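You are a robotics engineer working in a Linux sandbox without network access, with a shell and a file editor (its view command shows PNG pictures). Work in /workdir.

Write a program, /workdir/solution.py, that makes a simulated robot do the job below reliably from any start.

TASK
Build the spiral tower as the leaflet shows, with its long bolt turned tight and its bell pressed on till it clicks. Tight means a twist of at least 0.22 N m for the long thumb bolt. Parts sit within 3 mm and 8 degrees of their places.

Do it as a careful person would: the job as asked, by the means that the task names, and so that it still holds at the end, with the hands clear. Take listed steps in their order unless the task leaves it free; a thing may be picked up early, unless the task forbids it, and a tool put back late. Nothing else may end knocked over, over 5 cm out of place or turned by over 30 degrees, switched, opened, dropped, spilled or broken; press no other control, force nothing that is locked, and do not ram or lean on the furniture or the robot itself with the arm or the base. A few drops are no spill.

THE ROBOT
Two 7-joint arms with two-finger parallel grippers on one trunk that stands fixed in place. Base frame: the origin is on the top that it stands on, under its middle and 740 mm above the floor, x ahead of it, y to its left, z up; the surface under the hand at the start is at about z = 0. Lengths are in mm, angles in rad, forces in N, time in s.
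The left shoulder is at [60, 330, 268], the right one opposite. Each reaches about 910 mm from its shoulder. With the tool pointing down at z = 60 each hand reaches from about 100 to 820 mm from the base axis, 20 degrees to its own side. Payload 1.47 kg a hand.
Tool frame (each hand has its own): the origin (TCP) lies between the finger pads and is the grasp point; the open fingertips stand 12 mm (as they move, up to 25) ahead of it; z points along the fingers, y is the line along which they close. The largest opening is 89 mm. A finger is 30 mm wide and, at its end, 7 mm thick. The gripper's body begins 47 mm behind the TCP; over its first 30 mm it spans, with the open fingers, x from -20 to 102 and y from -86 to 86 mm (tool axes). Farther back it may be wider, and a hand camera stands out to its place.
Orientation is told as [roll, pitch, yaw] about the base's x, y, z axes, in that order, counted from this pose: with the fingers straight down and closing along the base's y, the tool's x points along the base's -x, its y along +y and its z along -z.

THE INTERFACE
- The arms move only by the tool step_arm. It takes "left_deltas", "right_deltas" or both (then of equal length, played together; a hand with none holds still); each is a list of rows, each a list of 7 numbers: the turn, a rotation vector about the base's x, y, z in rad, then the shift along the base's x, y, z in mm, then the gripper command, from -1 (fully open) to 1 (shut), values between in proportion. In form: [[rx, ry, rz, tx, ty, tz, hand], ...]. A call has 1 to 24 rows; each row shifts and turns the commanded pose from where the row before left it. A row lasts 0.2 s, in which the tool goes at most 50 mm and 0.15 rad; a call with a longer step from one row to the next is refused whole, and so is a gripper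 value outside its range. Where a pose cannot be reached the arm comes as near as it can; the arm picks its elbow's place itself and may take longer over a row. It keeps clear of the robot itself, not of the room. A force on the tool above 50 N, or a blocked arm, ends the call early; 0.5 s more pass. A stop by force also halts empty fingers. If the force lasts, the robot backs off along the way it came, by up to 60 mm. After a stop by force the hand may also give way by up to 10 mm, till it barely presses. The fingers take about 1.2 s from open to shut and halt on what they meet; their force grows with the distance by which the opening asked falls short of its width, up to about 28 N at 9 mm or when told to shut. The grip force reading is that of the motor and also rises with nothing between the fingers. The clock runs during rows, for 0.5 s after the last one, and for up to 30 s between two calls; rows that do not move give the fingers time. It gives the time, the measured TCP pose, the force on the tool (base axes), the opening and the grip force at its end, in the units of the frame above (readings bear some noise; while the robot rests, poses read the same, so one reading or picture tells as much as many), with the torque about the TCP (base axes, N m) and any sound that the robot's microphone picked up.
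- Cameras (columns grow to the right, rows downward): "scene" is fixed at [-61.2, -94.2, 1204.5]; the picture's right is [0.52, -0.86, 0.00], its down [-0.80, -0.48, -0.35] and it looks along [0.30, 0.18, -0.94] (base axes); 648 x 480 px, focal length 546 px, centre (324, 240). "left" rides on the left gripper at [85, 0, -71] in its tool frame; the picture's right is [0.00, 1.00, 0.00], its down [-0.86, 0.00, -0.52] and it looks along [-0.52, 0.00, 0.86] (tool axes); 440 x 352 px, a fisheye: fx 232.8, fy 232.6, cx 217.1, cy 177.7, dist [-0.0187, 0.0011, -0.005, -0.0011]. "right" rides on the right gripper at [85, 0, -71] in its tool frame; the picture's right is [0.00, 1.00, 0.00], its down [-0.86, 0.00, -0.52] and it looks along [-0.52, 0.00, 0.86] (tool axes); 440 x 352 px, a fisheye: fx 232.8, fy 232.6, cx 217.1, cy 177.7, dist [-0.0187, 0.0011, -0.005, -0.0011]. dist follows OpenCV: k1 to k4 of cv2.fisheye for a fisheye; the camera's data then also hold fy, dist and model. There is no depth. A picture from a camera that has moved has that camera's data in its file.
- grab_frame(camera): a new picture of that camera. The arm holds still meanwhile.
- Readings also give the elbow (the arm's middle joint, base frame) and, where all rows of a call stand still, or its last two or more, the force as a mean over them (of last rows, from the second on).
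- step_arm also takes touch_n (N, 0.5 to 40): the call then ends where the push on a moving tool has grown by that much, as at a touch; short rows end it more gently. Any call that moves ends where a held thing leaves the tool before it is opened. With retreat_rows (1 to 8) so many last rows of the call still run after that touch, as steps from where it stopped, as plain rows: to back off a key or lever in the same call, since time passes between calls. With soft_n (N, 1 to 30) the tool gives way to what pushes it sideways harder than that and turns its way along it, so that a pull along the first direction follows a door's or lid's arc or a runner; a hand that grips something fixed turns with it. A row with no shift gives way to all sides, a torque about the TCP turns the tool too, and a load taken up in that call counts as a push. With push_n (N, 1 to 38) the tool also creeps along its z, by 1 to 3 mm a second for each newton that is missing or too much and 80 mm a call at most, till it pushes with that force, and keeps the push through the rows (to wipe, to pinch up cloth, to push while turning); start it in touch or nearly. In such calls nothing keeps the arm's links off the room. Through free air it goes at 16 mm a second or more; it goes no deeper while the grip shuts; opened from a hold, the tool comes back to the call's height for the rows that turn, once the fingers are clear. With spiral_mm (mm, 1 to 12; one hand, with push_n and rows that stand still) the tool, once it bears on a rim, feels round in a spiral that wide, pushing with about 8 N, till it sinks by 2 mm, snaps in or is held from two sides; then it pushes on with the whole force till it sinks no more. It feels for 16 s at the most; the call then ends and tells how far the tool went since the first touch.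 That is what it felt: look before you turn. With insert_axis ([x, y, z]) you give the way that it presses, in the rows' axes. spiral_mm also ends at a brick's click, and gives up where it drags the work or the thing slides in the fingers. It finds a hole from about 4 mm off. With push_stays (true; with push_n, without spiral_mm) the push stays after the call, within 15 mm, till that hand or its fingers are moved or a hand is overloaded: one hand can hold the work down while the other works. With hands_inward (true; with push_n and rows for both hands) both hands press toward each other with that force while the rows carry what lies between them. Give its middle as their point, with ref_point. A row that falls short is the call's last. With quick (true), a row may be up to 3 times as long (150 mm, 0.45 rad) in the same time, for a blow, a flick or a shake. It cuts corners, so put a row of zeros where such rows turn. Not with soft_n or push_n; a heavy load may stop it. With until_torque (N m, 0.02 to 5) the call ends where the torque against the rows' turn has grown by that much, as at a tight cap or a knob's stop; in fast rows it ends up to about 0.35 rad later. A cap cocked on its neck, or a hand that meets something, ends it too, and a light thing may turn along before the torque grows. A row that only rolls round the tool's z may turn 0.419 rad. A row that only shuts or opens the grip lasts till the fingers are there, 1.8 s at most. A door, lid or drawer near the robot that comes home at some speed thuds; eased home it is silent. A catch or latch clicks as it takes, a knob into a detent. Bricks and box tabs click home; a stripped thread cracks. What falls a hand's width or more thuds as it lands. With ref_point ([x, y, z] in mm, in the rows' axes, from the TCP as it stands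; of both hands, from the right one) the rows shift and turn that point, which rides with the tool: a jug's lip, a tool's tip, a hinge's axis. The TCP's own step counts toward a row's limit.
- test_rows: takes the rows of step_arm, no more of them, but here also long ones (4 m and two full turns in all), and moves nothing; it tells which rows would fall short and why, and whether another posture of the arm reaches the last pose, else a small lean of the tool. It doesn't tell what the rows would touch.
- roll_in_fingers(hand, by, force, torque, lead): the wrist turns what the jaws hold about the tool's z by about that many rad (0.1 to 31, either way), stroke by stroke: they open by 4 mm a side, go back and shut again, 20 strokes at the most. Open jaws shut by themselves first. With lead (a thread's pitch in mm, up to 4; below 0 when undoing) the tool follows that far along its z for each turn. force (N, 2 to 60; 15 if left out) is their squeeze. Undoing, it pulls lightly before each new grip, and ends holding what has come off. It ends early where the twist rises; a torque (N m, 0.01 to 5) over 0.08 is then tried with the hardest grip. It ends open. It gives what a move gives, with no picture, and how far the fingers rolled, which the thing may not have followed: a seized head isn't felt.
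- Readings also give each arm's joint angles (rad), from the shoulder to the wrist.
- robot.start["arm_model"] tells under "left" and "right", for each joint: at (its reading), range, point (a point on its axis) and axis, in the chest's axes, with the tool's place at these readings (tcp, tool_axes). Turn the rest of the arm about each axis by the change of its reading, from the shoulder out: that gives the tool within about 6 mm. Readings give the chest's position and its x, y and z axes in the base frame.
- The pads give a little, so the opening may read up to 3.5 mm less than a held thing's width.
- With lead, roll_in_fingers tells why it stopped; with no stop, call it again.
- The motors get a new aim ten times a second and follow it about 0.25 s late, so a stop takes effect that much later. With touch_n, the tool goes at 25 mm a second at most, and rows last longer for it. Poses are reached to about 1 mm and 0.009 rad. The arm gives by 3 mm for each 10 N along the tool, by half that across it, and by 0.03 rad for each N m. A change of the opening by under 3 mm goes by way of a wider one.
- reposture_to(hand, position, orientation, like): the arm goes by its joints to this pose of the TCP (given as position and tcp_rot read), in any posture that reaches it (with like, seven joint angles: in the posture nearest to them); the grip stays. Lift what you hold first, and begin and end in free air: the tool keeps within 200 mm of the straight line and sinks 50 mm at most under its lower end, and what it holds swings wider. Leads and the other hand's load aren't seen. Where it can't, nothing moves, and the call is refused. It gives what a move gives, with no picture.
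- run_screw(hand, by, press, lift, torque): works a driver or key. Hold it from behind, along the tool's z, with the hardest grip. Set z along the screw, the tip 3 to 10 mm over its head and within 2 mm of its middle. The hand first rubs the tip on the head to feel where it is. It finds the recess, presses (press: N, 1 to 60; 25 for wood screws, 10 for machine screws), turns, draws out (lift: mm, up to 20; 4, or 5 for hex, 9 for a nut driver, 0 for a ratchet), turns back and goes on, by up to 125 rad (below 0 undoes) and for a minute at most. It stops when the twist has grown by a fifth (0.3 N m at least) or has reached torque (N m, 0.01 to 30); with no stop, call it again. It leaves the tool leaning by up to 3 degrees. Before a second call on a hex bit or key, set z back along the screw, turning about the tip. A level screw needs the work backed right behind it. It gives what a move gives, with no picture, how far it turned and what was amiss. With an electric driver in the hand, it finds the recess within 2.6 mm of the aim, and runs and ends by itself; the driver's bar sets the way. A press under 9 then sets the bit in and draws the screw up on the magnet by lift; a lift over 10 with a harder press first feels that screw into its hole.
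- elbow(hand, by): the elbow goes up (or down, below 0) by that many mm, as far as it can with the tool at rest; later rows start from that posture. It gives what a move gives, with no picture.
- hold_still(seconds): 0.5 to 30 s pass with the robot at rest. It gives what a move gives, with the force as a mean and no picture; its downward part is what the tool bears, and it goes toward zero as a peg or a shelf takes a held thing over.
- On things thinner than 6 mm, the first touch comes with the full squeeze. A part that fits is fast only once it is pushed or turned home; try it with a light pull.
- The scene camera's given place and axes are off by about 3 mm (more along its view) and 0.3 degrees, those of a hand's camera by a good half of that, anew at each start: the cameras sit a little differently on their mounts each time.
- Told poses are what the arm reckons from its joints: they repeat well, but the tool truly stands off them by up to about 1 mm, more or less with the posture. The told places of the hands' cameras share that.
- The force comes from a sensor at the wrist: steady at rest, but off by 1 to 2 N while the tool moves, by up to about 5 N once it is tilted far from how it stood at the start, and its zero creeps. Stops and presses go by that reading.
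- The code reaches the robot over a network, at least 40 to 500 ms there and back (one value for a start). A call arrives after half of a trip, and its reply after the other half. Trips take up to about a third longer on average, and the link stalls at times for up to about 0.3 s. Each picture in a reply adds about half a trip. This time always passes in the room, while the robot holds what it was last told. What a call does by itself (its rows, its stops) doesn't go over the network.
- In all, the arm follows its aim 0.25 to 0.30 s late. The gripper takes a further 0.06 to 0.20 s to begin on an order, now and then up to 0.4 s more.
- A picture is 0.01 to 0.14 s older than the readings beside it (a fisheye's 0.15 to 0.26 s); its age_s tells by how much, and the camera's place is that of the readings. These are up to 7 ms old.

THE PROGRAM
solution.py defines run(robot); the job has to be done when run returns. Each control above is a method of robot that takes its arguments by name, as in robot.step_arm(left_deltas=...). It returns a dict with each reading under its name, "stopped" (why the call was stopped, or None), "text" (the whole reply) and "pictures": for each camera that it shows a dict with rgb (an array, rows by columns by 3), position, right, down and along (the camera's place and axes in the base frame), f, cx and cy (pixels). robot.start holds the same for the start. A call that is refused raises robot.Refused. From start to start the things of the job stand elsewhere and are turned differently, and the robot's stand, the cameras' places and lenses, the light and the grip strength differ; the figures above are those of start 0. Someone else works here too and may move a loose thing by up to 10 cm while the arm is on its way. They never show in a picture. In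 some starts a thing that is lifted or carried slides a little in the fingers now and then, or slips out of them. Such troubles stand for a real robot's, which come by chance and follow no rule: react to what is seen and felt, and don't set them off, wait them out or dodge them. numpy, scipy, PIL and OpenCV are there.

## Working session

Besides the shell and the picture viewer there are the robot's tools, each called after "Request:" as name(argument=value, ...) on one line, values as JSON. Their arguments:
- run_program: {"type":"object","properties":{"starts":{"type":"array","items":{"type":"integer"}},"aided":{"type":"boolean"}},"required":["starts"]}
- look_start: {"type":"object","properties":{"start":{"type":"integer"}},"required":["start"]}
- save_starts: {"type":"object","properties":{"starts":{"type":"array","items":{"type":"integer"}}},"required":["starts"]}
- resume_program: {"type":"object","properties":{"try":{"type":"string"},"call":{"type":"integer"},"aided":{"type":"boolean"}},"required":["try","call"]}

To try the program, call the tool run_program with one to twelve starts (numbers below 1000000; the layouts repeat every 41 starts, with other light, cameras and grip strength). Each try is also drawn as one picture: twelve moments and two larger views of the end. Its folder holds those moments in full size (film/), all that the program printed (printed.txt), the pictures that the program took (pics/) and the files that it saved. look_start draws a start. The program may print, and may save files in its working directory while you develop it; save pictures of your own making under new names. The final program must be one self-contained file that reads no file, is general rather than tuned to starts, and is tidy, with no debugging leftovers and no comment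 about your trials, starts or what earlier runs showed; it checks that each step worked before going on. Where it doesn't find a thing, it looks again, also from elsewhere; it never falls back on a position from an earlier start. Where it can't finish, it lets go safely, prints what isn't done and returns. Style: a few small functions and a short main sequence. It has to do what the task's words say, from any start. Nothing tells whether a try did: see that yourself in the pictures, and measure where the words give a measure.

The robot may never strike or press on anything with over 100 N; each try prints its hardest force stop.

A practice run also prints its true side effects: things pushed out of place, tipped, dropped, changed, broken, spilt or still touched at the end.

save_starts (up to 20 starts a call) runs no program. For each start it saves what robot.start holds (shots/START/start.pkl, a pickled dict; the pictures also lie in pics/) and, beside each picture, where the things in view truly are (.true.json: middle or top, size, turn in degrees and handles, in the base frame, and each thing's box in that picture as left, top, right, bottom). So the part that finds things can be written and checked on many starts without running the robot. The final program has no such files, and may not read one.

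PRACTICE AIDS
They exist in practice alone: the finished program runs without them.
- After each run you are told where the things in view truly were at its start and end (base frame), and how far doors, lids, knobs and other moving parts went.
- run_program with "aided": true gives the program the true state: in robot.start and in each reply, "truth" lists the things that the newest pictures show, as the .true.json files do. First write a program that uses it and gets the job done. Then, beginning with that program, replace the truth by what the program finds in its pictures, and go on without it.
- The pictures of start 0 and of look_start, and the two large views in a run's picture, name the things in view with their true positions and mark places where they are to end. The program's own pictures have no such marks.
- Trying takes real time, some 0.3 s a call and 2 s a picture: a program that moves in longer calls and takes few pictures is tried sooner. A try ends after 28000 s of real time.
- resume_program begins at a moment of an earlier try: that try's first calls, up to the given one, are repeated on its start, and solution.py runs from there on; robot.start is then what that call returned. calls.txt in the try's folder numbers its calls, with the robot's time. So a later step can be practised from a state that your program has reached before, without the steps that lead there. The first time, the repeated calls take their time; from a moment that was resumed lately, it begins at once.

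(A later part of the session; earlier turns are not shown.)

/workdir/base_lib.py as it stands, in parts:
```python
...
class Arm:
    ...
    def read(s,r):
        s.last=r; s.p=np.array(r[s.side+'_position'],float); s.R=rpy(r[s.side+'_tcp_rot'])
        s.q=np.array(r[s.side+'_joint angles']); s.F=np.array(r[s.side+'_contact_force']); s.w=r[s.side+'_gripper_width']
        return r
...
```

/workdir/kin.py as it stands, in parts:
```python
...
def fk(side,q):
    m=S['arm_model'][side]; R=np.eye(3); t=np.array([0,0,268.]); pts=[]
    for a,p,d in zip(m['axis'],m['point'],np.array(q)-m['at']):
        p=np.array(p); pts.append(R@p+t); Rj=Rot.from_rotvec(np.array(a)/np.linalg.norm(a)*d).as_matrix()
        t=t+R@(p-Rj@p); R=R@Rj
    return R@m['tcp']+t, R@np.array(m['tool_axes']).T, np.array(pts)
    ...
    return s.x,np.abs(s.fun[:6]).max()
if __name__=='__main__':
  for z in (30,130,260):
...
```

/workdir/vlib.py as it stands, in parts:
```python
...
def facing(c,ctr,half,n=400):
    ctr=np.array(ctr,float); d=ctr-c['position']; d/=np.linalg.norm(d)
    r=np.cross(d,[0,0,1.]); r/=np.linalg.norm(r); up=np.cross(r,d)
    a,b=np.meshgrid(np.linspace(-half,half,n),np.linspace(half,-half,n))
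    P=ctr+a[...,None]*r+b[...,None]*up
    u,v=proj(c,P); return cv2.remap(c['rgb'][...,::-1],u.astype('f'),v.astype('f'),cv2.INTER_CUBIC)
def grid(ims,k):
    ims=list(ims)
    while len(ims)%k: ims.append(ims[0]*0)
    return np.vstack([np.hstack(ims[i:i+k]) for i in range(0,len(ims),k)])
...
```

Request:
run_program(starts=[0,3,8,28])

```text
start 0: the program ran to its end; ended at 66 s after 56 calls; force stops 0; side effects: none; picture: runs/007_start0/film.png
truly, at the start (base frame, mm): spiral tower base middle [236.0, 54.0, 14.0], turned 2.0 degrees; foot drum middle [446.0, 33.0, 15.0], turned 114.0 degrees; catch cup middle [177.0, -363.0, 8.0], turned -159.0 degrees; run-out chute middle [384.0, -149.0, 21.0], turned 174.0 degrees; spiral ramp middle [168.0, 222.0, 11.0], turned -31.0 degrees; spiral ramp middle [349.0, 421.0, 15.0], turned -1.0 degrees; spiral ramp middle [538.0, -342.0, 12.0], turned 100.0 degrees; spiral ramp middle [454.0, 285.0, 15.0], turned 1.0 degrees; spiral ramp middle [445.0, 426.0, 15.0], turned 4.0 degrees; spiral ramp middle [182.0, 453.0, 14.0], turned -115.0 degrees; spiral ramp middle [357.0, 279.0, 15.0], turned 0.0 degrees; funnel bracket middle [356.0, -210.0, 15.0], turned 82.0 degrees; brass collar middle [531.0, -256.0, 4.0], turned -66.0 degrees; ball funnel middle [376.0, -73.0, 16.0], turned 91.0 degrees; bell post middle [266.0, -105.0, 22.0], turned 102.0 degrees; long thumb bolt middle [521.0, -474.0, 14.0], turned 12.0 degrees
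truly, at the end (base frame, mm): spiral tower base middle [236.0, 54.0, 14.0], turned 2.0 degrees; foot drum middle [446.0, 33.0, 15.0], turned 114.0 degrees; catch cup middle [177.0, -363.0, 8.0], turned -159.0 degrees; run-out chute middle [384.0, -149.0, 21.0], turned 174.0 degrees; spiral ramp middle [168.0, 222.0, 11.0], turned -31.0 degrees; spiral ramp middle [349.0, 421.0, 15.0], turned -1.0 degrees; spiral ramp middle [538.0, -342.0, 12.0], turned 100.0 degrees; spiral ramp middle [454.0, 285.0, 15.0], turned 1.0 degrees; spiral ramp middle [445.0, 426.0, 15.0], turned 4.0 degrees; spiral ramp middle [182.0, 453.0, 14.0], turned -115.0 degrees; spiral ramp middle [357.0, 279.0, 15.0], turned 0.0 degrees; funnel bracket middle [356.0, -210.0, 15.0], turned 82.0 degrees; brass collar middle [531.0, -256.0, 4.0], turned -66.0 degrees; ball funnel middle [376.0, -73.0, 16.0], turned 91.0 degrees; bell post middle [266.0, -105.0, 22.0], turned 102.0 degrees; long thumb bolt middle [521.0, -474.0, 14.0], turned 12.0 degrees

start 3: the program ran to its end; ended at 33 s after 20 calls; force stops 0; side effects: none; picture: runs/007_start3/film.png
truly, at the start (base frame, mm): spiral tower base middle [316.0, -228.0, 14.0], turned -87.0 degrees; foot drum middle [177.0, -333.0, 15.0], turned 27.0 degrees; catch cup middle [418.0, -689.0, 8.0], turned 172.0 degrees; run-out chute middle [314.0, -577.0, 21.0], turned -168.0 degrees; spiral ramp middle [229.0, -40.0, 16.0], turned 80.0 degrees; spiral ramp middle [326.0, 156.0, 15.0], turned 5.0 degrees; spiral ramp middle [271.0, -670.0, 14.0], turned -43.0 degrees; spiral ramp middle [557.0, 107.0, 11.0], turned -1.0 degrees; spiral ramp middle [422.0, 170.0, 15.0], turned 10.0 degrees; spiral ramp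 middle [157.0, 199.0, 14.0], turned 152.0 degrees; spiral ramp middle [412.0, 4.0, 15.0], turned -88.0 degrees; funnel bracket middle [406.0, -577.0, 15.0], turned -10.0 degrees; brass collar middle [544.0, -735.0, 4.0], turned -130.0 degrees; ball funnel middle [353.0, -439.0, 20.0], turned -46.0 degrees; bell post middle [580.0, -487.0, 22.0], turned -8.0 degrees; long thumb bolt middle [412.0, -362.0, 13.0], turned 150.0 degrees
truly, at the end (base frame, mm): spiral tower base middle [316.0, -228.0, 14.0], turned -87.0 degrees; foot drum middle [177.0, -333.0, 15.0], turned 27.0 degrees; catch cup middle [418.0, -689.0, 8.0], turned 172.0 degrees; run-out chute middle [314.0, -577.0, 21.0], turned -168.0 degrees; spiral ramp middle [229.0, -40.0, 16.0], turned 80.0 degrees; spiral ramp middle [326.0, 156.0, 15.0], turned 5.0 degrees; spiral ramp middle [271.0, -670.0, 14.0], turned -43.0 degrees; spiral ramp middle [557.0, 107.0, 11.0], turned -1.0 degrees; spiral ramp middle [422.0, 170.0, 15.0], turned 10.0 degrees; spiral ramp middle [157.0, 199.0, 14.0], turned 152.0 degrees; spiral ramp middle [412.0, 4.0, 15.0], turned -88.0 degrees; funnel bracket middle [406.0, -577.0, 15.0], turned -10.0 degrees; brass collar middle [544.0, -735.0, 4.0], turned -130.0 degrees; ball funnel middle [353.0, -439.0, 20.0], turned -46.0 degrees; bell post middle [580.0, -487.0, 22.0], turned -8.0 degrees; long thumb bolt middle [412.0, -362.0, 13.0], turned 150.0 degrees

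start 8: the program ran to its end; ended at 28 s after 20 calls; force stops 0; side effects: none; picture: runs/007_start8/film.png
truly, at the start (base frame, mm): spiral tower base middle [166.0, -9.0, 14.0], turned 74.0 degrees; foot drum middle [180.0, -311.0, 15.0], turned 93.0 degrees; catch cup middle [439.0, -554.0, 8.0], turned 110.0 degrees; run-out chute middle [441.0, -428.0, 21.0], turned -93.0 degrees; spiral ramp middle [259.0, 223.0, 15.0], turned 7.0 degrees; spiral ramp middle [344.0, 375.0, 15.0], turned 1.0 degrees; spiral ramp middle [365.0, -237.0, 15.0], turned 3.0 degrees; spiral ramp middle [452.0, 240.0, 15.0], turned 3.0 degrees; spiral ramp middle [471.0, 445.0, 16.0], turned -138.0 degrees; spiral ramp middle [247.0, 365.0, 15.0], turned 5.0 degrees; spiral ramp middle [355.0, 233.0, 15.0], turned 2.0 degrees; funnel bracket middle [271.0, -297.0, 15.0], turned 28.0 degrees; brass collar middle [251.0, -415.0, 8.0], turned 33.0 degrees; ball funnel middle [470.0, -271.0, 20.0], turned 133.0 degrees; bell post middle [431.0, -61.0, 22.0], turned -58.0 degrees; long thumb bolt middle [507.0, -419.0, 13.0], turned -36.0 degrees
truly, at the end (base frame, mm): spiral tower base middle [166.0, -9.0, 14.0], turned 74.0 degrees; foot drum middle [180.0, -311.0, 15.0], turned 93.0 degrees; catch cup middle [439.0, -554.0, 8.0], turned 110.0 degrees; run-out chute middle [441.0, -428.0, 21.0], turned -93.0 degrees; spiral ramp middle [259.0, 223.0, 15.0], turned 7.0 degrees; spiral ramp middle [344.0, 375.0, 15.0], turned 1.0 degrees; spiral ramp middle [365.0, -237.0, 15.0], turned 3.0 degrees; spiral ramp middle [452.0, 240.0, 15.0], turned 3.0 degrees; spiral ramp middle [471.0, 445.0, 16.0], turned -138.0 degrees; spiral ramp middle [247.0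, 365.0, 15.0], turned 5.0 degrees; spiral ramp middle [355.0, 233.0, 15.0], turned 2.0 degrees; funnel bracket middle [271.0, -297.0, 15.0], turned 28.0 degrees; brass collar middle [251.0, -415.0, 8.0], turned 33.0 degrees; ball funnel middle [470.0, -271.0, 20.0], turned 133.0 degrees; bell post middle [431.0, -61.0, 22.0], turned -58.0 degrees; long thumb bolt middle [507.0, -419.0, 13.0], turned -36.0 degrees

start 28: the program ran to its end; ended at 34 s after 21 calls; force stops 0; side effects: none; picture: runs/007_start28/film.png
truly, at the start (base frame, mm): spiral tower base middle [201.0, 134.0, 14.0], turned 151.0 degrees; foot drum middle [119.0, -94.0, 15.0], turned -78.0 degrees; catch cup middle [307.0, -258.0, 12.0], turned -180.0 degrees; run-out chute middle [386.0, 46.0, 17.0], turned 103.0 degrees; spiral ramp middle [219.0, 378.0, 15.0], turned 2.0 degrees; spiral ramp middle [316.0, 522.0, 15.0], turned -4.0 degrees; spiral ramp middle [300.0, -71.0, 15.0], turned -155.0 degrees; spiral ramp middle [494.0, 415.0, 12.0], turned 77.0 degrees; spiral ramp middle [426.0, 561.0, 15.0], turned 22.0 degrees; spiral ramp middle [98.0, 559.0, 11.0], turned -54.0 degrees; spiral ramp middle [408.0, 163.0, 11.0], turned -172.0 degrees; funnel bracket middle [544.0, -273.0, 11.0], turned 26.0 degrees; brass collar middle [188.0, -175.0, 8.0], turned 143.0 degrees; ball funnel middle [410.0, -60.0, 20.0], turned -90.0 degrees; bell post middle [91.0, -240.0, 22.0], turned 62.0 degrees; long thumb bolt middle [182.0, -323.0, 14.0], turned 18.0 degrees
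truly, at the end (base frame, mm): spiral tower base middle [201.0, 134.0, 14.0], turned 151.0 degrees; foot drum middle [119.0, -94.0, 15.0], turned -78.0 degrees; catch cup middle [307.0, -258.0, 12.0], turned -180.0 degrees; run-out chute middle [386.0, 46.0, 17.0], turned 103.0 degrees; spiral ramp middle [219.0, 378.0, 15.0], turned 2.0 degrees; spiral ramp middle [316.0, 522.0, 15.0], turned -4.0 degrees; spiral ramp middle [300.0, -71.0, 15.0], turned -155.0 degrees; spiral ramp middle [494.0, 415.0, 12.0], turned 77.0 degrees; spiral ramp middle [426.0, 561.0, 15.0], turned 22.0 degrees; spiral ramp middle [98.0, 559.0, 11.0], turned -54.0 degrees; spiral ramp middle [408.0, 163.0, 11.0], turned -172.0 degrees; funnel bracket middle [544.0, -273.0, 11.0], turned 26.0 degrees; brass collar middle [188.0, -175.0, 8.0], turned 143.0 degrees; ball funnel middle [410.0, -60.0, 20.0], turned -90.0 degrees; bell post middle [91.0, -240.0, 22.0], turned 62.0 degrees; long thumb bolt middle [182.0, -323.0, 14.0], turned 18.0 degrees
stopped stopped in row 11 (right hand): the arm was blocked (forearm on something outside); the commanded pose is now the measured one
```

```bash
cd /workdir; ls runs; cat runs/*_start0/log.txt | cut -c1-220; tail -qn1 runs/*/log.txt
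```

```text
002_start7
004_start2
005_start2
006_start2
007_start0
007_start28
007_start3
007_start8
left [380.8 403.4 236.5] [-0.794 -0.719  0.796  2.566 -0.056  1.052  1.475] 8.4 12.126649618148804
right [ 379.9 -483.7  235. ] [-0.84  -0.611  0.616  2.595 -0.227  0.915  1.41 ] 12.4 18.812715768814087
right [ 379.9 -243.5  235.5] [-0.644 -0.618  1.051  2.347  0.007  1.293  1.841] 15.9 25.23555064201355
right [380.4  -4.1 235.2] [-1.223 -0.677  1.854  1.639  0.211  1.628  2.138] 19.5 29.998653173446655
left [379.6 183.5 235.6] [-0.764 -0.661  1.244  2.215  0.12   1.372  1.871] 25.4 37.128345251083374
left [380.1 -36.6 234.9] [-1.304 -0.833  1.854  1.449  0.335  1.735  2.115] 28.0 41.348623752593994
time_s: 39.5
left_position: [379.6, 400.0, 230.3]
left_tcp_rot: [0.0, 0.0, 3.138]
left_contact_force: [0.2, 0.0, -0.2]
left_wrist_torque: [0.0, 0.02, 0.0]
left_gripper_width: 88.9
left_gripper_force: 0.0
left_joint angles: [-0.422, -0.499, 0.182, 2.496, 0.096, 1.141, -0.305]
left_elbow: [-23.1, 282.1, 550.1]
right_position: [399.8, -329.3, 150.1]
right_tcp_rot: [0.002, -0.002, 1.571]
right_contact_force: [-0.1, -0.5, -0.1]
right_wrist_torque: [0.09, -0.01, 0.0]
right_gripper_width: 88.9
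right_gripper_force: 0.1
right_joint angles: [-0.401, 0.18, 0.45, 2.079, 3.046, -0.906, -1.47]
right_elbow: [160.0, -348.1, 548.0]
chest position: [-0.1, 0.1, 268.0]
chest axes: [[1.0, 0.0, 0.0], [0.0, 1.0, 0.0], [0.0, 0.0, 1.0]]
right hand would fall short: row 1 (row 1: joint 6, 7 at its end (1 is at the shoulder); short by 86.0 mm and 4.049 rad; another posture of the arm reaches the last pose)
[260, -330, 100] [ 260.6 -330.1  100.2] [-0.005, 0.005, 2.201] [-1.97   0.377  2.197  2.676  2.679 -0.742 -1.588] [67.9, -419.1, 552.0] 41.5
right hand would fall short: row 1 (row 1: the arm would meet the robot's body; short by 57.0 mm and 4.485 rad; no clear posture reaches the last pose from here)
[180, -330, 100] [ 197.6 -330.6   99.2] [-0.003, 0.0, 2.199] [-2.335  0.525  2.587  2.875  2.751 -0.761 -1.595] [5.0, -427.1, 543.9] 43.2
right hand would fall short: row 1 (row 1: the arm would meet the robot's body; short by 31.0 mm and 4.835 rad; no clear posture reaches the last pose from here)
[165, -330, 75] [ 196.6 -331.    99.2] [-0.002, 0.0, 2.199] [-2.335  0.529  2.587  2.876  2.749 -0.764 -1.595] [4.0, -428.1, 543.8] 44.0
right hand would fall short: row 1 (row 1: the arm would meet the robot's body; short by 13.0 mm and 4.835 rad; no clear posture reaches the last pose from here)
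[180, -330, 100] [ 196.7 -331.    99.2] [-0.002, 0.0, 2.199] [-2.335  0.529  2.587  2.876  2.749 -0.764 -1.595] [4.0, -428.1, 543.8] 44.9
right hand would fall short: row 1 (row 1: the arm would meet the robot's body; short by 99.0 mm and 4.311 rad; another posture of the arm reaches the last pose)
[250, -450, 100] [ 250.1 -450.2  100. ] [0.002, 0.002, 1.597] [-2.335  0.325  1.976  2.585  2.69  -0.742 -1.592] [43.9, -416.9, 552.0] 46.5
right hand would fall short: row 1 (row 1: the arm would meet the robot's body; short by 86.0 mm and 3.752 rad; another posture of the arm reaches the last pose)
[120, -450, 100] [ 171.3 -449.7   99.8] [-0.002, -0.004, 1.239] [-2.834  0.546  2.321  2.812  2.59  -0.801 -1.271] [-43.9, -403.1, 536.9] 48.0
every row is in reach
[300, -330, 100] [ 300.7 -330.   100.3] [0.004, 0.007, 2.004] [-1.674  0.251  1.843  2.52   2.761 -0.728 -1.534] [104.1, -394.0, 555.1] 49.8
right hand would fall short: row 1 (row 1: joint 6, 7 at its end (1 is at the shoulder); short by 125.0 mm and 3.56 rad; another posture of the arm reaches the last pose)
[300, -100, 100] [ 299.5 -100.7   99.4] [0.0, -0.002, 2.199] [-0.218  0.464  1.222  2.208  2.553 -0.855 -0.822] [214.0, -314.0, 522.0] 51.7
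right hand would fall short: row 1 (row 1: joint 6, 7 at its end (1 is at the shoulder); short by 95.0 mm and 3.735 rad; another posture of the arm reaches the last pose)
[400, 0, 180] [ 4.004e+02 -2.000e-01  1.803e+02] [0.004, 0.0, 2.4] [ 0.148  0.834  1.136  1.438  2.382 -1.351 -1.079] [282.0, -249.1, 448.0] 53.3
right hand would fall short: row 1 (row 1: joint 6, 7 at its end (1 is at the shoulder); short by 194.0 mm and 3.176 rad; another posture of the arm reaches the last pose)
[400, -330, 150] [ 399.9 -329.4  150. ] [-0.007, -0.007, 1.571] [-1.025  0.349  1.227  2.105  2.74  -0.948 -1.147] [162.9, -404.1, 536.9] 55.8
[0.5, 0, 0] [ 400.9 -329.4  150.2] [-0.005, -0.003, 1.57]
[0.5, 0, 0] [ 401.  -329.2  150.2] [-0.005, -0.005, 1.57]
[0.3, 0, 0] [ 401.5 -330.1  150.3] [-0.005, -0.005, 1.57]
[-0.3, 0, 0] [ 401.6 -330.   150.3] [-0.005, -0.005, 1.57]
[-0.3, 0, 0] [ 400.9 -329.2  150. ] [-0.005, -0.005, 1.57]
[-0.5, 0, 0] [ 400.9 -329.3  150. ] [-0.005, -0.005, 1.57]
[0, 0.3, 0] [ 400.9 -329.2  150. ] [-0.005, -0.005, 1.57]
[0, 0.3, 0] [ 400.9 -329.3  150. ] [-0.005, -0.005, 1.57]
[0, -0.3, 0] [ 400.9 -329.2  150. ] [-0.005, -0.005, 1.57]
[0, -0.3, 0] [ 400.9 -329.2  150. ] [-0.005, -0.005, 1.57]
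[0, 0, 0] [ 400.9 -329.2  150. ] [-0.005, -0.005, 1.57]
[0, 0, -0.5] [ 400.1 -329.8  148.8] [-0.005, -0.005, 1.57]
[0, 0, -0.5] [ 400.1 -329.8  148.9] [-0.005, -0.005, 1.57]
end 1798043164.805268 1798043263.6283758
end 1798043164.805268 1798043263.6283758
end 1798043166.3228633 1798043214.10845
end 1798043165.139349 1798043208.9505534
end 1798043164.0321872 1798043204.485731
```

```bash
cd /workdir; cat runs/007_start28/log.txt | cut -c1-120; cat runs/007_start28/calls.txt | tr '\n' ';'; python3 -c "
from vlib import *
o=pickle.load(open('runs/007_start28/survey.pkl','rb'))
ims=[c['rgb'][...,::-1] for n,c,p,R in o]
cv2.imwrite('tmp/a.png',grid(ims,3))
"
```

```text
left [380.5 403.6 236.7] [-0.529 -0.59   0.569  2.562 -0.269  1.082  1.662] 8.5 13.986913204193115
right [ 412.8 -201.1  299.1] [ 0.456 -0.337 -0.159  2.171  0.082  1.326 -1.693] 12.9 21.15995454788208
right [ 379.9 -243.5  234.6] [-0.77  -0.775  1.124  2.347  0.159  1.304  1.691] 20.6 31.293476343154907
right [380.2  -3.7 235.1] [-1.182 -0.827  1.714  1.627  0.344  1.669  2.032] 23.6 35.510926961898804
left [379.8 183.3 235.6] [-0.475 -0.33   1.073  2.21  -0.173  1.386  2.159] 29.8 43.78114557266235
left [380.1 -36.1 235.3] [ 0.278  0.672  1.061  1.41  -0.709  1.922  2.902] 32.6 47.7839937210083
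end 1798043166.3228633 1798043214.10845
1 5.4 s step_arm;2 8.5 s step_arm;3 9.3 s step_arm;4 9.4 s grab_frame;5 12.9 s step_arm;6 13.7 s step_arm;7 13.8 s grab_frame;8 19.3 s step_arm;9 20.6 s step_arm;10 21.4 s step_arm;11 21.5 s grab_frame;12 23.6 s step_arm;13 24.4 s step_arm;14 24.5 s grab_frame;15 27.8 s step_arm;16 29.8 s step_arm;17 30.6 s step_arm;18 30.7 s grab_frame;19 32.6 s step_arm;20 33.4 s step_arm;21 33.5 s grab_frame;
```

View /workdir/tmp/a.png

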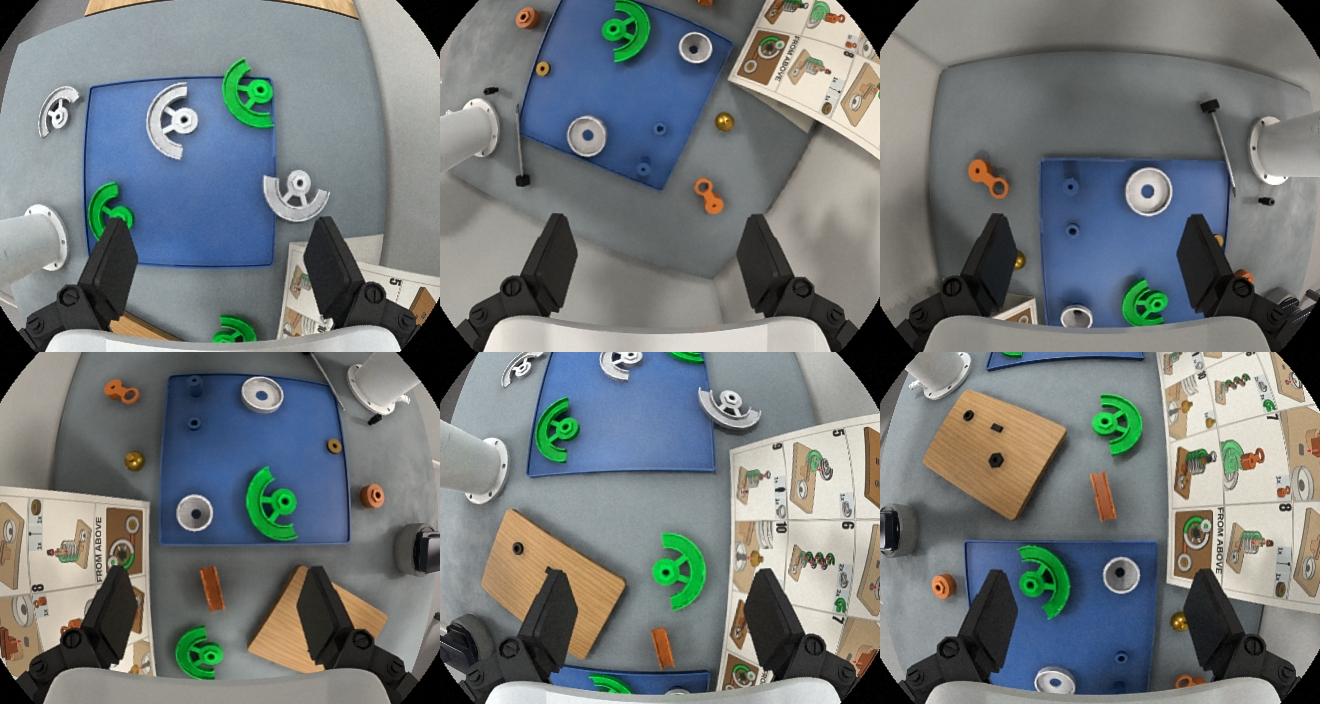

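```bash
cd /workdir; python3 -c "
import pickle
from kin import *
s=pickle.load(open('shots/28/start.pkl','rb')); print(s['text'].split('\n')[9:17])
print(fk('right',[ 0.456,-0.337,-0.159,2.171,0.082,1.326,-1.693])[2])
"; ls runs/007_start28/film; python3 -c "
from vlib import *
f=sorted(glob.glob('/workdir/runs/007_start28/film/*'))
ims=[cv2.imread(x) for x in f[2:6]]
cv2.imwrite('/workdir/tmp/a.png',grid(ims,2))
"
```

```text
['right_position: [375.1, -112.9, 322.9]', 'right_tcp_rot: [-0.002, 0.001, 0.0]', 'right_contact_force: [0.0, 0.0, 0.0]', 'right_wrist_torque: [0.0, 0.0, 0.0]', 'right_gripper_width: 88.9', 'right_gripper_force: 0.1', 'right_joint angles: [0.833, -0.333, -0.192, 2.098, -0.065, 1.374, -2.477]', 'right_elbow: [35.9, -372.1, 562.1]']
[[  60.   -330.    268.  ]
 [  60.   -330.    268.  ]
 [ -26.99 -372.7   544.58]
 [  20.59 -358.6   561.67]
 [ 354.94 -252.24  546.11]
 [ 354.94 -252.24  546.11]
 [ 421.98 -219.13  448.07]]
00_0s.png
01_5s.png
02_5s.png
03_13s.png
04_13s.png
05_19s.png
06_19s.png
07_24s.png
08_24s.png
09_30s.png
10_30s.png
11_34s.png
```

View /workdir/tmp/a.png

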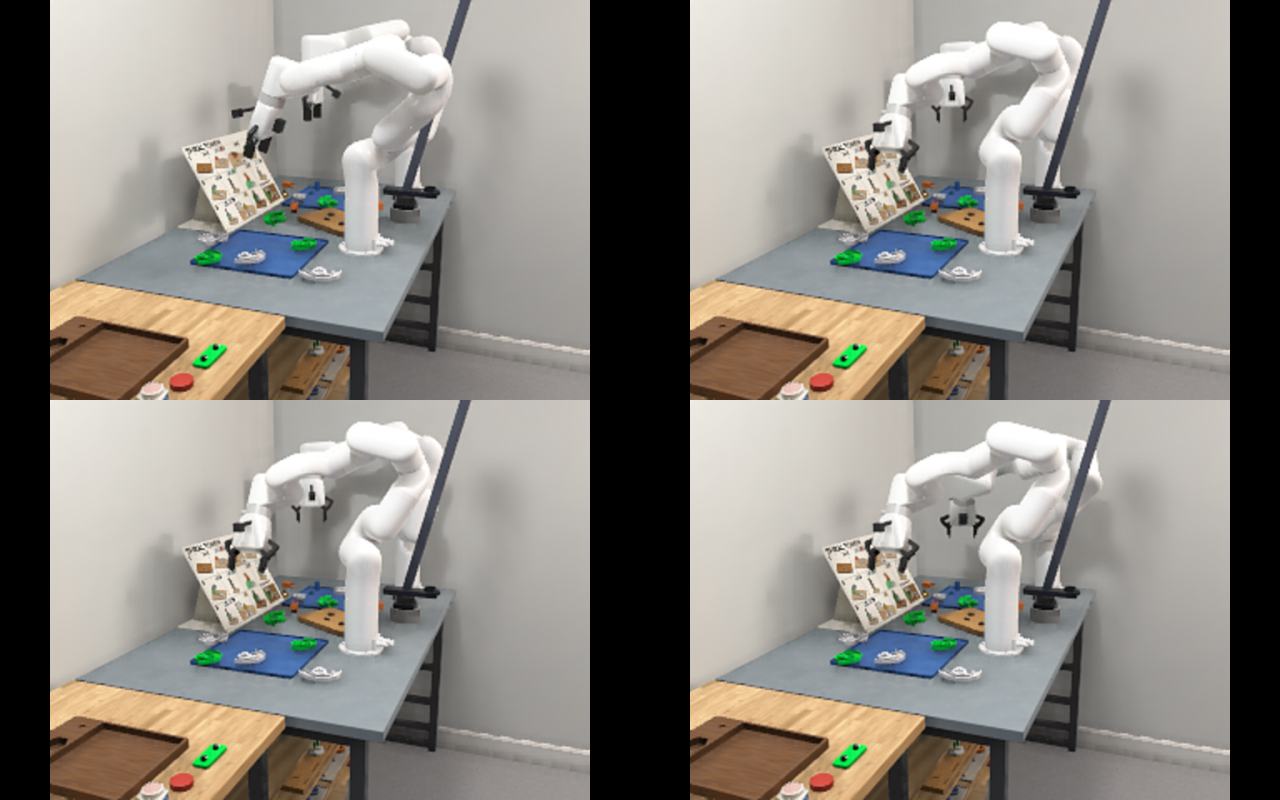

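```bash
cd /workdir
mkdir -p src; cat > src/a_shapes.py <<'E'
import itertools

import cv2
import numpy as np
from scipy.spatial.transform import Rotation

PI = np.pi
UP = np.array([0.0, 0.0, 1.0])


# ---------------------------------------------------------------- poses

def pose(x=0.0, y=0.0, z=0.0, yaw=0.0, pitch=0.0, roll=0.0):
    T = np.eye(4)
    T[:3, :3] = Rotation.from_euler("xyz", [roll, pitch, yaw]).as_matrix()
    T[:3, 3] = x, y, z
    return T


def inv(T):
    return np.linalg.inv(T)


def apply(T, points):
    return np.asarray(points) @ T[:3, :3].T + T[:3, 3]


def nudged(T, twist):
    """T shifted by twist[:3] and turned about its own origin by twist[3:], in base axes."""
    N = T.copy()
    N[:3, :3] = Rotation.from_rotvec(twist[3:]).as_matrix() @ T[:3, :3]
    N[:3, 3] += twist[:3]
    return N


def twist_between(A, B):
    return np.r_[B[:3, 3] - A[:3, 3], Rotation.from_matrix(B[:3, :3] @ A[:3, :3].T).as_rotvec()]


def raised(T, height):
    return pose(z=height) @ T


def wrap(angle):
    return (angle + PI) % (2 * PI) - PI


def heading(T):
    return np.arctan2(T[1, 0], T[0, 0])


def norm(v):
    return np.linalg.norm(v, axis=-1)


# ---------------------------------------------------------------- shapes

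def loft(sections, closed=False):
    """Outward triangles of the solid through a row of equally long loops."""
    a = np.asarray(sections, float)
    b = np.roll(a, -1, 0)
    caps = []
    if not closed:
        caps = [[s[0], s[i], s[i + 1]] for s in (a[0][::-1], a[-1]) for i in range(1, len(s) - 1)]
        a, b = a[:-1], b[:-1]
    c, d = np.roll(a, -1, 1), np.roll(b, -1, 1)
    tris = np.concatenate([np.stack(t, 2).reshape(-1, 3, 3) for t in ((a, c, d), (a, d, b))]
                          + [np.reshape(caps, (-1, 3, 3))])
    return tris if np.linalg.det(tris).sum() > 0 else tris[:, ::-1]


def lathe(profile, sides=32, x=0.0, y=0.0):
    """The solid swept by a loop of (radius, height) about an upright axis."""
    angles = PI / 2 + np.arange(sides) * 2 * PI / sides
    return loft([[(x + r * np.cos(a), y + r * np.sin(a), z) for r, z in profile] for a in angles], True)


def ring(inner, outer, z0, z1, **where):
    return lathe([(inner, z0), (outer, z0), (outer, z1), (inner, z1)], **where)


def box(x0, x1, y0, y1, z0, z1):
    return loft([[(x0, y0, z), (x1, y0, z), (x1, y1, z), (x0, y1, z)] for z in (z0, z1)])


class Shape:
    """Triangles, and points along the edges at which a picture can show a line."""

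    def __init__(self, *solids, spacing=1.5):
        tris = np.concatenate(solids)
        normals = np.cross(tris[:, 1] - tris[:, 0], tris[:, 2] - tris[:, 0])
        keep = norm(normals) > 1e-6
        self.tris, self.normals = tris[keep], normals[keep] / norm(normals[keep])[:, None]
        self.corners = np.unique(self.tris.reshape(-1, 3).round(3), axis=0)
        faces, rows = {}, []
        for tri, normal in zip(self.tris.round(3) + 0.0, self.normals):
            for a, b in zip(tri, np.roll(tri, 1, 0)):
                faces[(*a, *b)] = normal
        for ends, left in faces.items():
            right = faces.get(ends[3:] + ends[:3])
            if right is not None and ends[:3] < ends[3:] and left @ right < 0.998:
                a, b = np.reshape(ends, (2, 3))
                count = max(1, round(norm(b - a) / spacing))
                rows += [(a + (b - a) * (i + 0.5) / count, (b - a) / norm(b - a), left, right)
                         for i in range(count)]
        self.points, self.tangents, self.left, self.right = np.swapaxes(rows, 0, 1)
        self.sharp = np.sum(self.left * self.right, 1) < 0.8
E
cat > src/c_vision.py <<'E'


# ---------------------------------------------------------------- seeing

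class View:
    """A picture from a hand's fisheye camera."""

    def __init__(self, picture, mount=np.eye(4), hidden=()):
        self.lens = picture
        self.told = np.eye(4)
        axes = np.column_stack([picture[k] for k in ("right", "down", "along")])
        self.told[:3, :3] = Rotation.from_matrix(axes).as_matrix()
        self.told[:3, 3] = picture["position"]
        self.frame = self.told @ mount
        self.hidden = list(hidden)
        self.rgb = cv2.GaussianBlur(picture["rgb"].astype(np.float32), (0, 0), 0.6)
        self.tone = 40 * np.log(self.rgb + 40)

    def project(self, points):
        p = (points - self.frame[:3, 3]) @ self.frame[:3, :3]
        r = np.maximum(norm(p[..., :2]), 1e-9)
        angle = np.minimum(np.arctan2(r, p[..., 2]), 1.3)
        bent = angle * np.polyval([*self.lens["dist"][::-1], 1], angle ** 2)
        scale = (bent / r)[..., None] * (self.lens["f"], self.lens["fy"])
        return p[..., :2] * scale + (self.lens["cx"], self.lens["cy"])

    def ground(self, pixels, height):
        """Where the rays through these pixels meet a level plane."""
        p = (np.asarray(pixels) - (self.lens["cx"], self.lens["cy"])) / (self.lens["f"], self.lens["fy"])
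        angle = bent = np.maximum(norm(p), 1e-9)
        for _ in range(4):
            angle = np.minimum(bent / np.polyval([*self.lens["dist"][::-1], 1], angle ** 2), 1.3)
        rays = np.concatenate([p * (np.sin(angle) / bent)[..., None], np.cos(angle)[..., None]], -1)
        rays = rays @ self.frame[:3, :3].T
        return self.frame[:3, 3] + rays * ((height - self.frame[2, 3]) / np.minimum(rays[..., 2:], -0.05))

    def shows(self, pixels):
        off = pixels - (self.lens["cx"], self.lens["cy"])
        return (norm(off) < 222) & np.all((pixels > 3) & (pixels < np.array(self.rgb.shape[1::-1]) - 4), -1)

    def covered(self, points, tris):
        """Which of the points lie behind one of the triangles."""
        eye = self.frame[:3, 3]
        tris = tris - eye
        tris = tris[np.linalg.det(tris) < -1e-3]
        rays = (points - eye) * (1 - 0.6 / norm(points - eye))[:, None]
        a, b, c = np.linalg.inv(tris).transpose(2, 0, 1).astype(np.float32) @ rays.T.astype(np.float32)
        return ((a > 0) & (b > 0) & (c > 0) & (a + b + c > 1)).any(0)

    def edges(self, shape, T, others=()):
        """Indices of the shape's edge points that can be seen when it stands at T."""
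        rays = shape.points - apply(inv(T), self.frame[:3, 3])
        left, right = np.sum(rays * shape.left, 1) < 0, np.sum(rays * shape.right, 1) < 0
        index = np.flatnonzero((left ^ right) | (left & shape.sharp))
        index = index[self.shows(self.project(apply(T, shape.points[index])))]
        for tris in [apply(T, shape.tris), *self.hidden, *others]:
            index = index[~self.covered(apply(T, shape.points[index]), tris)]
        return index

    def across(self, points, tangents):
        """Pixels of edge points, and the picture's unit vectors across those edges."""
        pixels = self.project(points)
        along = self.project(points + 0.5 * tangents) - pixels
        return pixels, along[:, ::-1] * (1, -1) / np.maximum(norm(along), 1e-6)[:, None]

    def gaps(self, pixels, normals, reach):
        """How far across each edge the picture's own line lies, and how clear it is (0 to 1)."""
        steps = np.arange(-reach - 1, reach + 1.01, 0.5)
        spots = pixels[:, None] + steps[:, None] * normals[:, None]
        along = (normals[:, ::-1] * (1, -1))[:, None]
        tone = sum(cv2.remap(self.tone, (spots + k * along).astype(np.float32), None, cv2.INTER_CUBIC)
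                   for k in (-1, 0, 1)) / 3
        slope = norm(tone[:, 2:] - tone[:, :-2])
        before, peak, after = slope[:, :-2], slope[:, 1:-1], slope[:, 2:]
        clear = peak ** 2 / (peak ** 2 + 4.0) * ((peak >= before) & (peak > after))
        gap = steps[2:-2] + 0.25 * (before - after) / np.minimum(before - 2 * peak + after, -1e-6)
        best = np.argmax(clear * np.exp(-2 * (steps[2:-2] / reach) ** 2), 1), 
        rows = np.arange(len(pixels))
        return np.clip(gap[rows, best[0]], -reach, reach), clear[rows, best[0]]

    def equations(self, points, tangents, reach):
        """For each edge point: pixels moved per mm of shift, the gap to close, and its weight."""
        pixels, normals = self.across(points, tangents)
        gap, clear = self.gaps(pixels, normals, reach)
        slope = np.stack([np.sum((self.project(points + 0.1 * e) - pixels) * normals, 1) / 0.1
                          for e in np.eye(3)], 1)
        return slope, gap, clear / (1 + (gap / (0.35 * reach)) ** 2) ** 2
E
cat > dims.py <<'E'
exec(open('src/a_shapes.py').read()); exec(open('src/c_vision.py').read())
import pickle, vlib
np.set_printoptions(precision=2,suppress=True,linewidth=170)
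def hexb(af,bore,z0,z1,x=0,y=0):
    R=af/2/np.cos(PI/6); ang=PI/2+np.arange(24)*PI/12
    ro=af/2/np.cos((np.arange(24)%4)*PI/12-PI/6)
    return loft([[(x+r*np.cos(a),y+r*np.sin(a),z) for r,z in [(bore,z0),(o,z0),(o,z1),(bore,z1)]] for a,o in zip(ang,ro)],True)
def board(l,w,r,h):
    pts=[(sx*(l/2-r)+r*np.cos(a),sy*(w/2-r)+r*np.sin(a)) for k,(sx,sy) in enumerate([(1,1),(-1,1),(-1,-1),(1,-1)]) for a in k*PI/2+np.linspace(0,PI/2,5)]
    return loft([[(x,y,z) for x,y in pts] for z in (0,h)])
def helix(prof,drop,n=18):
    return loft([[(r*np.cos(a),r*np.sin(a),z+drop*(1-t)) for r,z in prof] for t in np.linspace(0,1,n+1) for a in [PI/2+PI*t]])
def U(a,b,t,f,hi,ho): return [(a,0),(b,0),(b,ho),(b-t,ho),(b-t,f),(a+t,f),(a+t,hi),(a,hi)]
def rect(a,b,z0,z1): return [(a,z0),(b,z0),(b,z1),(a,z1)]
M={}
M['base']=(dict(l=224,w=156,r=7,hx=-40,hy=13,af=21,hh=6,hb=3.5,rx=-8,ry=-32,rl=9.3,rw=4.5,rh=5,cx=60,cy=-32,cr=9,ci=4.8,ch=7),
 lambda d:[board(d['l'],d['w'],d['r'],28),hexb(d['af'],d['hb'],28,28+d['hh'],d['hx'],d['hy']),box(d['rx']-d['rl'],d['rx']+d['rl'],d['ry']-d['rw'],d['ry']+d['rw'],28,28+d['rh']),ring(d['ci'],d['cr'],28,28+d['ch'],x=d['cx'],y=d['cy'])])
M['ramp']=(dict(hr=17.3,hh=12,af=21,xh=6,b=4,a=34.5,o=55.5,t=2.3,f=2.5,hi=10,ho=10,drop=12,sw=3.7,s1=11.9,s2=11),
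 lambda d:[ring(10.5,d['hr'],0,d['hh']),hexb(d['af'],d['b'],d['hh'],d['hh']+d['xh']),helix(rect(d['a'],d['a']+d['t'],0,d['hi']),d['drop']),helix(rect(d['o']-d['t'],d['o'],0,d['ho']),d['drop']),helix(rect(d['a']+1,d['o']-1,0.3,d['f']),d['drop']),
   apply(pose(yaw=PI*5/6),box(16,35,-d['sw'],d['sw'],d['s1']-4,d['s1'])),apply(pose(yaw=PI*7/6),box(16,35,-d['sw'],d['sw'],d['s2']-4,d['s2']))])
M['cup']=(dict(o=34.3,t=3,h=15,f=2,f2=3,b=9.5),lambda d:[lathe([(d['b'],0),(d['o'],0),(d['o'],d['h']),(d['o']-d['t'],d['h']),(d['o']-d['t'],d['f2']),(d['b'],d['f'])],48)])
M['post']=(dict(r0=4.5,h0=11,r1=7,h1=35,r2=2.8,h2=43),lambda d:[lathe([(0,0),(d['r0'],0),(d['r0'],d['h0']),(d['r1'],d['h0']),(d['r1'],d['h1']),(d['r2'],d['h1']),(d['r2'],d['h2']),(0,d['h2'])])])
M['bracket']=(dict(r=17.3,h=22,b=3.7,w=7,L=45,ro=14,ri=9.5,t=4),lambda d:[ring(d['b'],d['r'],0,d['h']),apply(pose(yaw=PI*2/3),box(15,33,-d['w'],d['w'],d['h']-d['t'],d['h'])),apply(pose(yaw=PI*2/3),ring(d['ri'],d['ro'],d['h']-d['t'],d['h'],x=d['L']))])
def slope(x0,x1,y0,y1,z0,z1,dz): return loft([[(x,y0,z0+k),(x,y1,z0+k),(x,y1,z1+k),(x,y0,z1+k)] for x,k in((x0,0),(x1,dz))])
M['chute']=(dict(l=32.3,w=10.5,t=2.3,z0=24,z1=34,f=2.5,dz=-6,x0=-15,x1=15,fw=10),lambda d:[slope(-d['l'],d['l'],-d['w'],d['t']-d['w'],d['z0'],d['z1'],d['dz']),slope(-d['l'],d['l'],d['w']-d['t'],d['w'],d['z0'],d['z1'],d['dz']),slope(-d['l'],d['l'],1-d['w'],d['w']-1,d['z0']+.2,d['z0']+d['f'],d['dz']),box(d['x0'],d['x1'],-d['fw'],d['fw'],0,21)])
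def bary(shape,idx):
    """each edge point as a blend of two triangle corners (flat index), so that it can follow changed sizes"""
    V=shape.tris.reshape(-1,3); A=V; B=np.roll(shape.tris,1,1).reshape(-1,3); d=B-A; out=[]
    for p in shape.points[idx]:
        t=np.clip(np.sum((p-A)*d,1)/np.sum(d*d,1),0,1); e=norm(A+t[:,None]*d-p); k=e.argmin(); out.append((k,t[k]))
    return np.array([o[0] for o in out]),np.array([o[1] for o in out])[:,None]
def tris_of(solids):
    t=np.concatenate(solids); return t[norm(np.cross(t[:,1]-t[:,0],t[:,2]-t[:,0]))>1e-6]
def draw(v,sh,T,ctr,half,n=420,g=0.7):
    c=dict(v.lens); c.update(position=v.frame[:3,3],right=v.frame[:3,0],down=v.frame[:3,1],along=v.frame[:3,2])
    im=vlib.gam(vlib.facing(c,ctr,half,n),g).copy()
    d=ctr-c['position']; D=norm(d); d=d/D; r=np.cross(d,UP); r/=norm(r); up=np.cross(r,d)
    P=apply(T,sh.points[v.edges(sh,T)])-c['position']; P=P*(D/(P@d))[:,None]
    for a,b in zip(P@r,P@up): cv2.circle(im,(int(((a/half+1)/2*(n-1))*16),int(((1-b/half)/2*(n-1))*16)),12,(255,0,255),-1,cv2.LINE_AA,4)
    return im
def solve(name,T,pics,mount,free_cam,sd=1.0,reaches=(8,8,6,4,3,3,2,2,2,2),freez=0.01):
    d0,build=M[name]; d=dict(d0); keys=list(d); T0=T.copy(); mtot=np.zeros(6)
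    for it,reach in enumerate(reaches):
        sh=Shape(*build(d)); n=12+len(keys); H=np.zeros((n,n)); b=np.zeros(n); res=[]
        dt=[(tris_of(build({**d,k:d[k]+0.01}))-sh.tris)/0.01 for k in keys]
        for pic in pics:
            v=View(pic,mount); idx=v.edges(sh,T); P=apply(T,sh.points[idx])
            s,gap,w=v.equations(P,sh.tangents[idx]@T[:3,:3].T,reach); k,t=bary(sh,idx)
            Jd=np.stack([np.sum(s*((x.reshape(-1,3)[k]*(1-t)+np.roll(x,1,1).reshape(-1,3)[k]*t)@T[:3,:3].T),1) for x in dt],1)
            Rc=v.frame[:3,:3]
            J=np.c_[s,np.cross(P-T[:3,3],s),-s@Rc,-np.cross(P-v.frame[:3,3],s)@Rc,Jd]
            H+=J.T@(J*w[:,None]); b+=J.T@(w*gap); res.append((np.sqrt(np.sum(w*gap**2)/w.sum()),w.mean()))
        sig=np.r_[20,20,freez,1e-5,1e-5,.2,np.array([3,3,3,.005,.005,.005])*(1 if free_cam else 1e-4),np.full(len(keys),sd if reach<=4 else 1e-4)]
        off=np.r_[twist_between(T0,T),mtot,[d[k]-d0[k] for k in keys]]
        x=np.linalg.solve(H+np.diag(1/sig**2),b-off/sig**2)
        T=nudged(T,x[:6]); mount=mount@nudged(np.eye(4),x[6:12]); mtot+=x[6:12]
        for k,e in zip(keys,x[12:]): d[k]+=e
    print(name,T[:3,3],round(np.degrees(heading(T)),2),'cam',mtot[:3],np.degrees(mtot[3:]),np.array(res).T.tolist().__class__(np.round(np.array(res).mean(0),2)))
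    print({k:round(float(x),2) for k,x in d.items()})
    return T,mount,Shape(*build(d))
if __name__=='__main__':
    o=pickle.load(open('runs/005_start2/views.pkl','rb')); G=lambda n:[c for m,c,t in o if m==n]
    r=np.radians; ims=[]
    def show(n,T,m,sh,ctr,half,k=(0,2)):
        for i in k: ims.append(draw(View(G(n)[i],m),sh,T,apply(T,ctr),half,330))
    T,mR,sh=solve('base',pose(343,-33,0,r(88)),G('base'),np.eye(4),True,reaches=(10,10,8,8,6,6,4,3,3,2,2,2)); show('base',T,mR,sh,[5,-10,30],70)
    T,mL,sh=solve('ramp',pose(256,426,4,r(-3))@pose(18.75),G('rampW'),np.eye(4),True,reaches=(8,8,6,6,5,4,3,3,2,2,2)); show('rampW',T,mL,sh,[-18,0,10],60)
    T,_,sh=solve('ramp',pose(345,280,4,r(-6))@pose(18.75),G('rampG'),mL,True); show('rampG',T,_,sh,[-18,0,10],60)
    for n,T,c,h in [('cup',pose(420,-543),[0,0,8],40),('post',pose(448,-464),[0,0,22],25),('bracket',pose(477,-284,4,r(-147))@pose(9.4,-17.7),[-9,17,11],45),('chute',pose(384,-205,4,r(102)),[0,0,17],40)]:
        T,_,sh=solve(n,T,G(n),mR,False,reaches=(5,5,4,3,3,2,2,2,2)); show(n,T,mR,sh,c,h)
    cv2.imwrite('tmp/a.png',vlib.grid(ims,4))
E
time python3 dims.py
```

```text
base [342.76 -33.05  -0.  ] 88.4 cam [ 1.46  3.69 -2.29] [0.02 0.42 0.09] [np.float64(0.26), np.float64(0.65)]
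{'l': 223.94, 'w': 155.66, 'r': 8.07, 'hx': -39.99, 'hy': 13.07, 'af': 21.21, 'hh': 4.51, 'hb': 3.12, 'rx': -8.91, 'ry': -32.05, 'rl': 9.48, 'rw': 4.65, 'rh': 4.41, 'cx': 60.19, 'cy': -32.06, 'cr': 9.45, 'ci': 4.63, 'ch': 5.97}
ramp [273.41 425.44   4.  ] -3.03 cam [ 0.74 -0.65 -2.05] [-0.32  0.11 -0.01] [np.float64(0.3), np.float64(0.57)]
{'hr': 19.3, 'hh': 11.82, 'af': 22.06, 'xh': 4.63, 'b': 4.43, 'a': 34.33, 'o': 55.85, 't': 2.85, 'f': 1.87, 'hi': 10.09, 'ho': 10.15, 'drop': 11.54, 'sw': 4.4, 's1': 11.42, 's2': 11.4}
ramp [362.67 278.5    4.  ] -6.35 cam [-0.37  0.06  0.33] [-0.12  0.15  0.12] [np.float64(0.33), np.float64(0.46)]
{'hr': 17.84, 'hh': 12.53, 'af': 22.03, 'xh': 4.46, 'b': 4.55, 'a': 34.38, 'o': 55.51, 't': 2.52, 'f': 2.29, 'hi': 10.57, 'ho': 10.62, 'drop': 12.03, 'sw': 4.26, 's1': 12.11, 's2': 12.16}
cup [ 420.2  -542.97    0.  ] 2.3 cam [-0. -0.  0.] [ 0. -0. -0.] [np.float64(0.51), np.float64(0.18)]
{'o': 34.46, 't': 2.77, 'h': 15.68, 'f': 2.99, 'f2': 1.71, 'b': 9.42}
post [ 447.55 -464.55   -0.  ] 8.94 cam [-0.  0. -0.] [ 0. -0.  0.] [np.float64(0.43), np.float64(0.31)]
{'r0': 5.06, 'h0': 11.42, 'r1': 6.48, 'h1': 34.8, 'r2': 2.95, 'h2': 42.37}
bracket [ 458.98 -274.77    4.  ] -146.0 cam [-0.  0.  0.] [-0. -0. -0.] [np.float64(0.45), np.float64(0.2)]
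{'r': 17.51, 'h': 22.3, 'b': 3.26, 'w': 7.42, 'L': 44.48, 'ro': 14.25, 'ri': 9.13, 't': 3.57}
chute [ 383.93 -204.9     4.  ] 102.45 cam [-0. -0. -0.] [ 0. -0.  0.] [np.float64(0.39), np.float64(0.31)]
{'l': 32.36, 'w': 10.64, 't': 2.59, 'z0': 23.99, 'z1': 34.13, 'f': 1.53, 'dz': -5.06, 'x0': -15.22, 'x1': 14.1, 'fw': 8.66}
real	0m40.648s
user	0m59.609s
sys	0m0.381s
```

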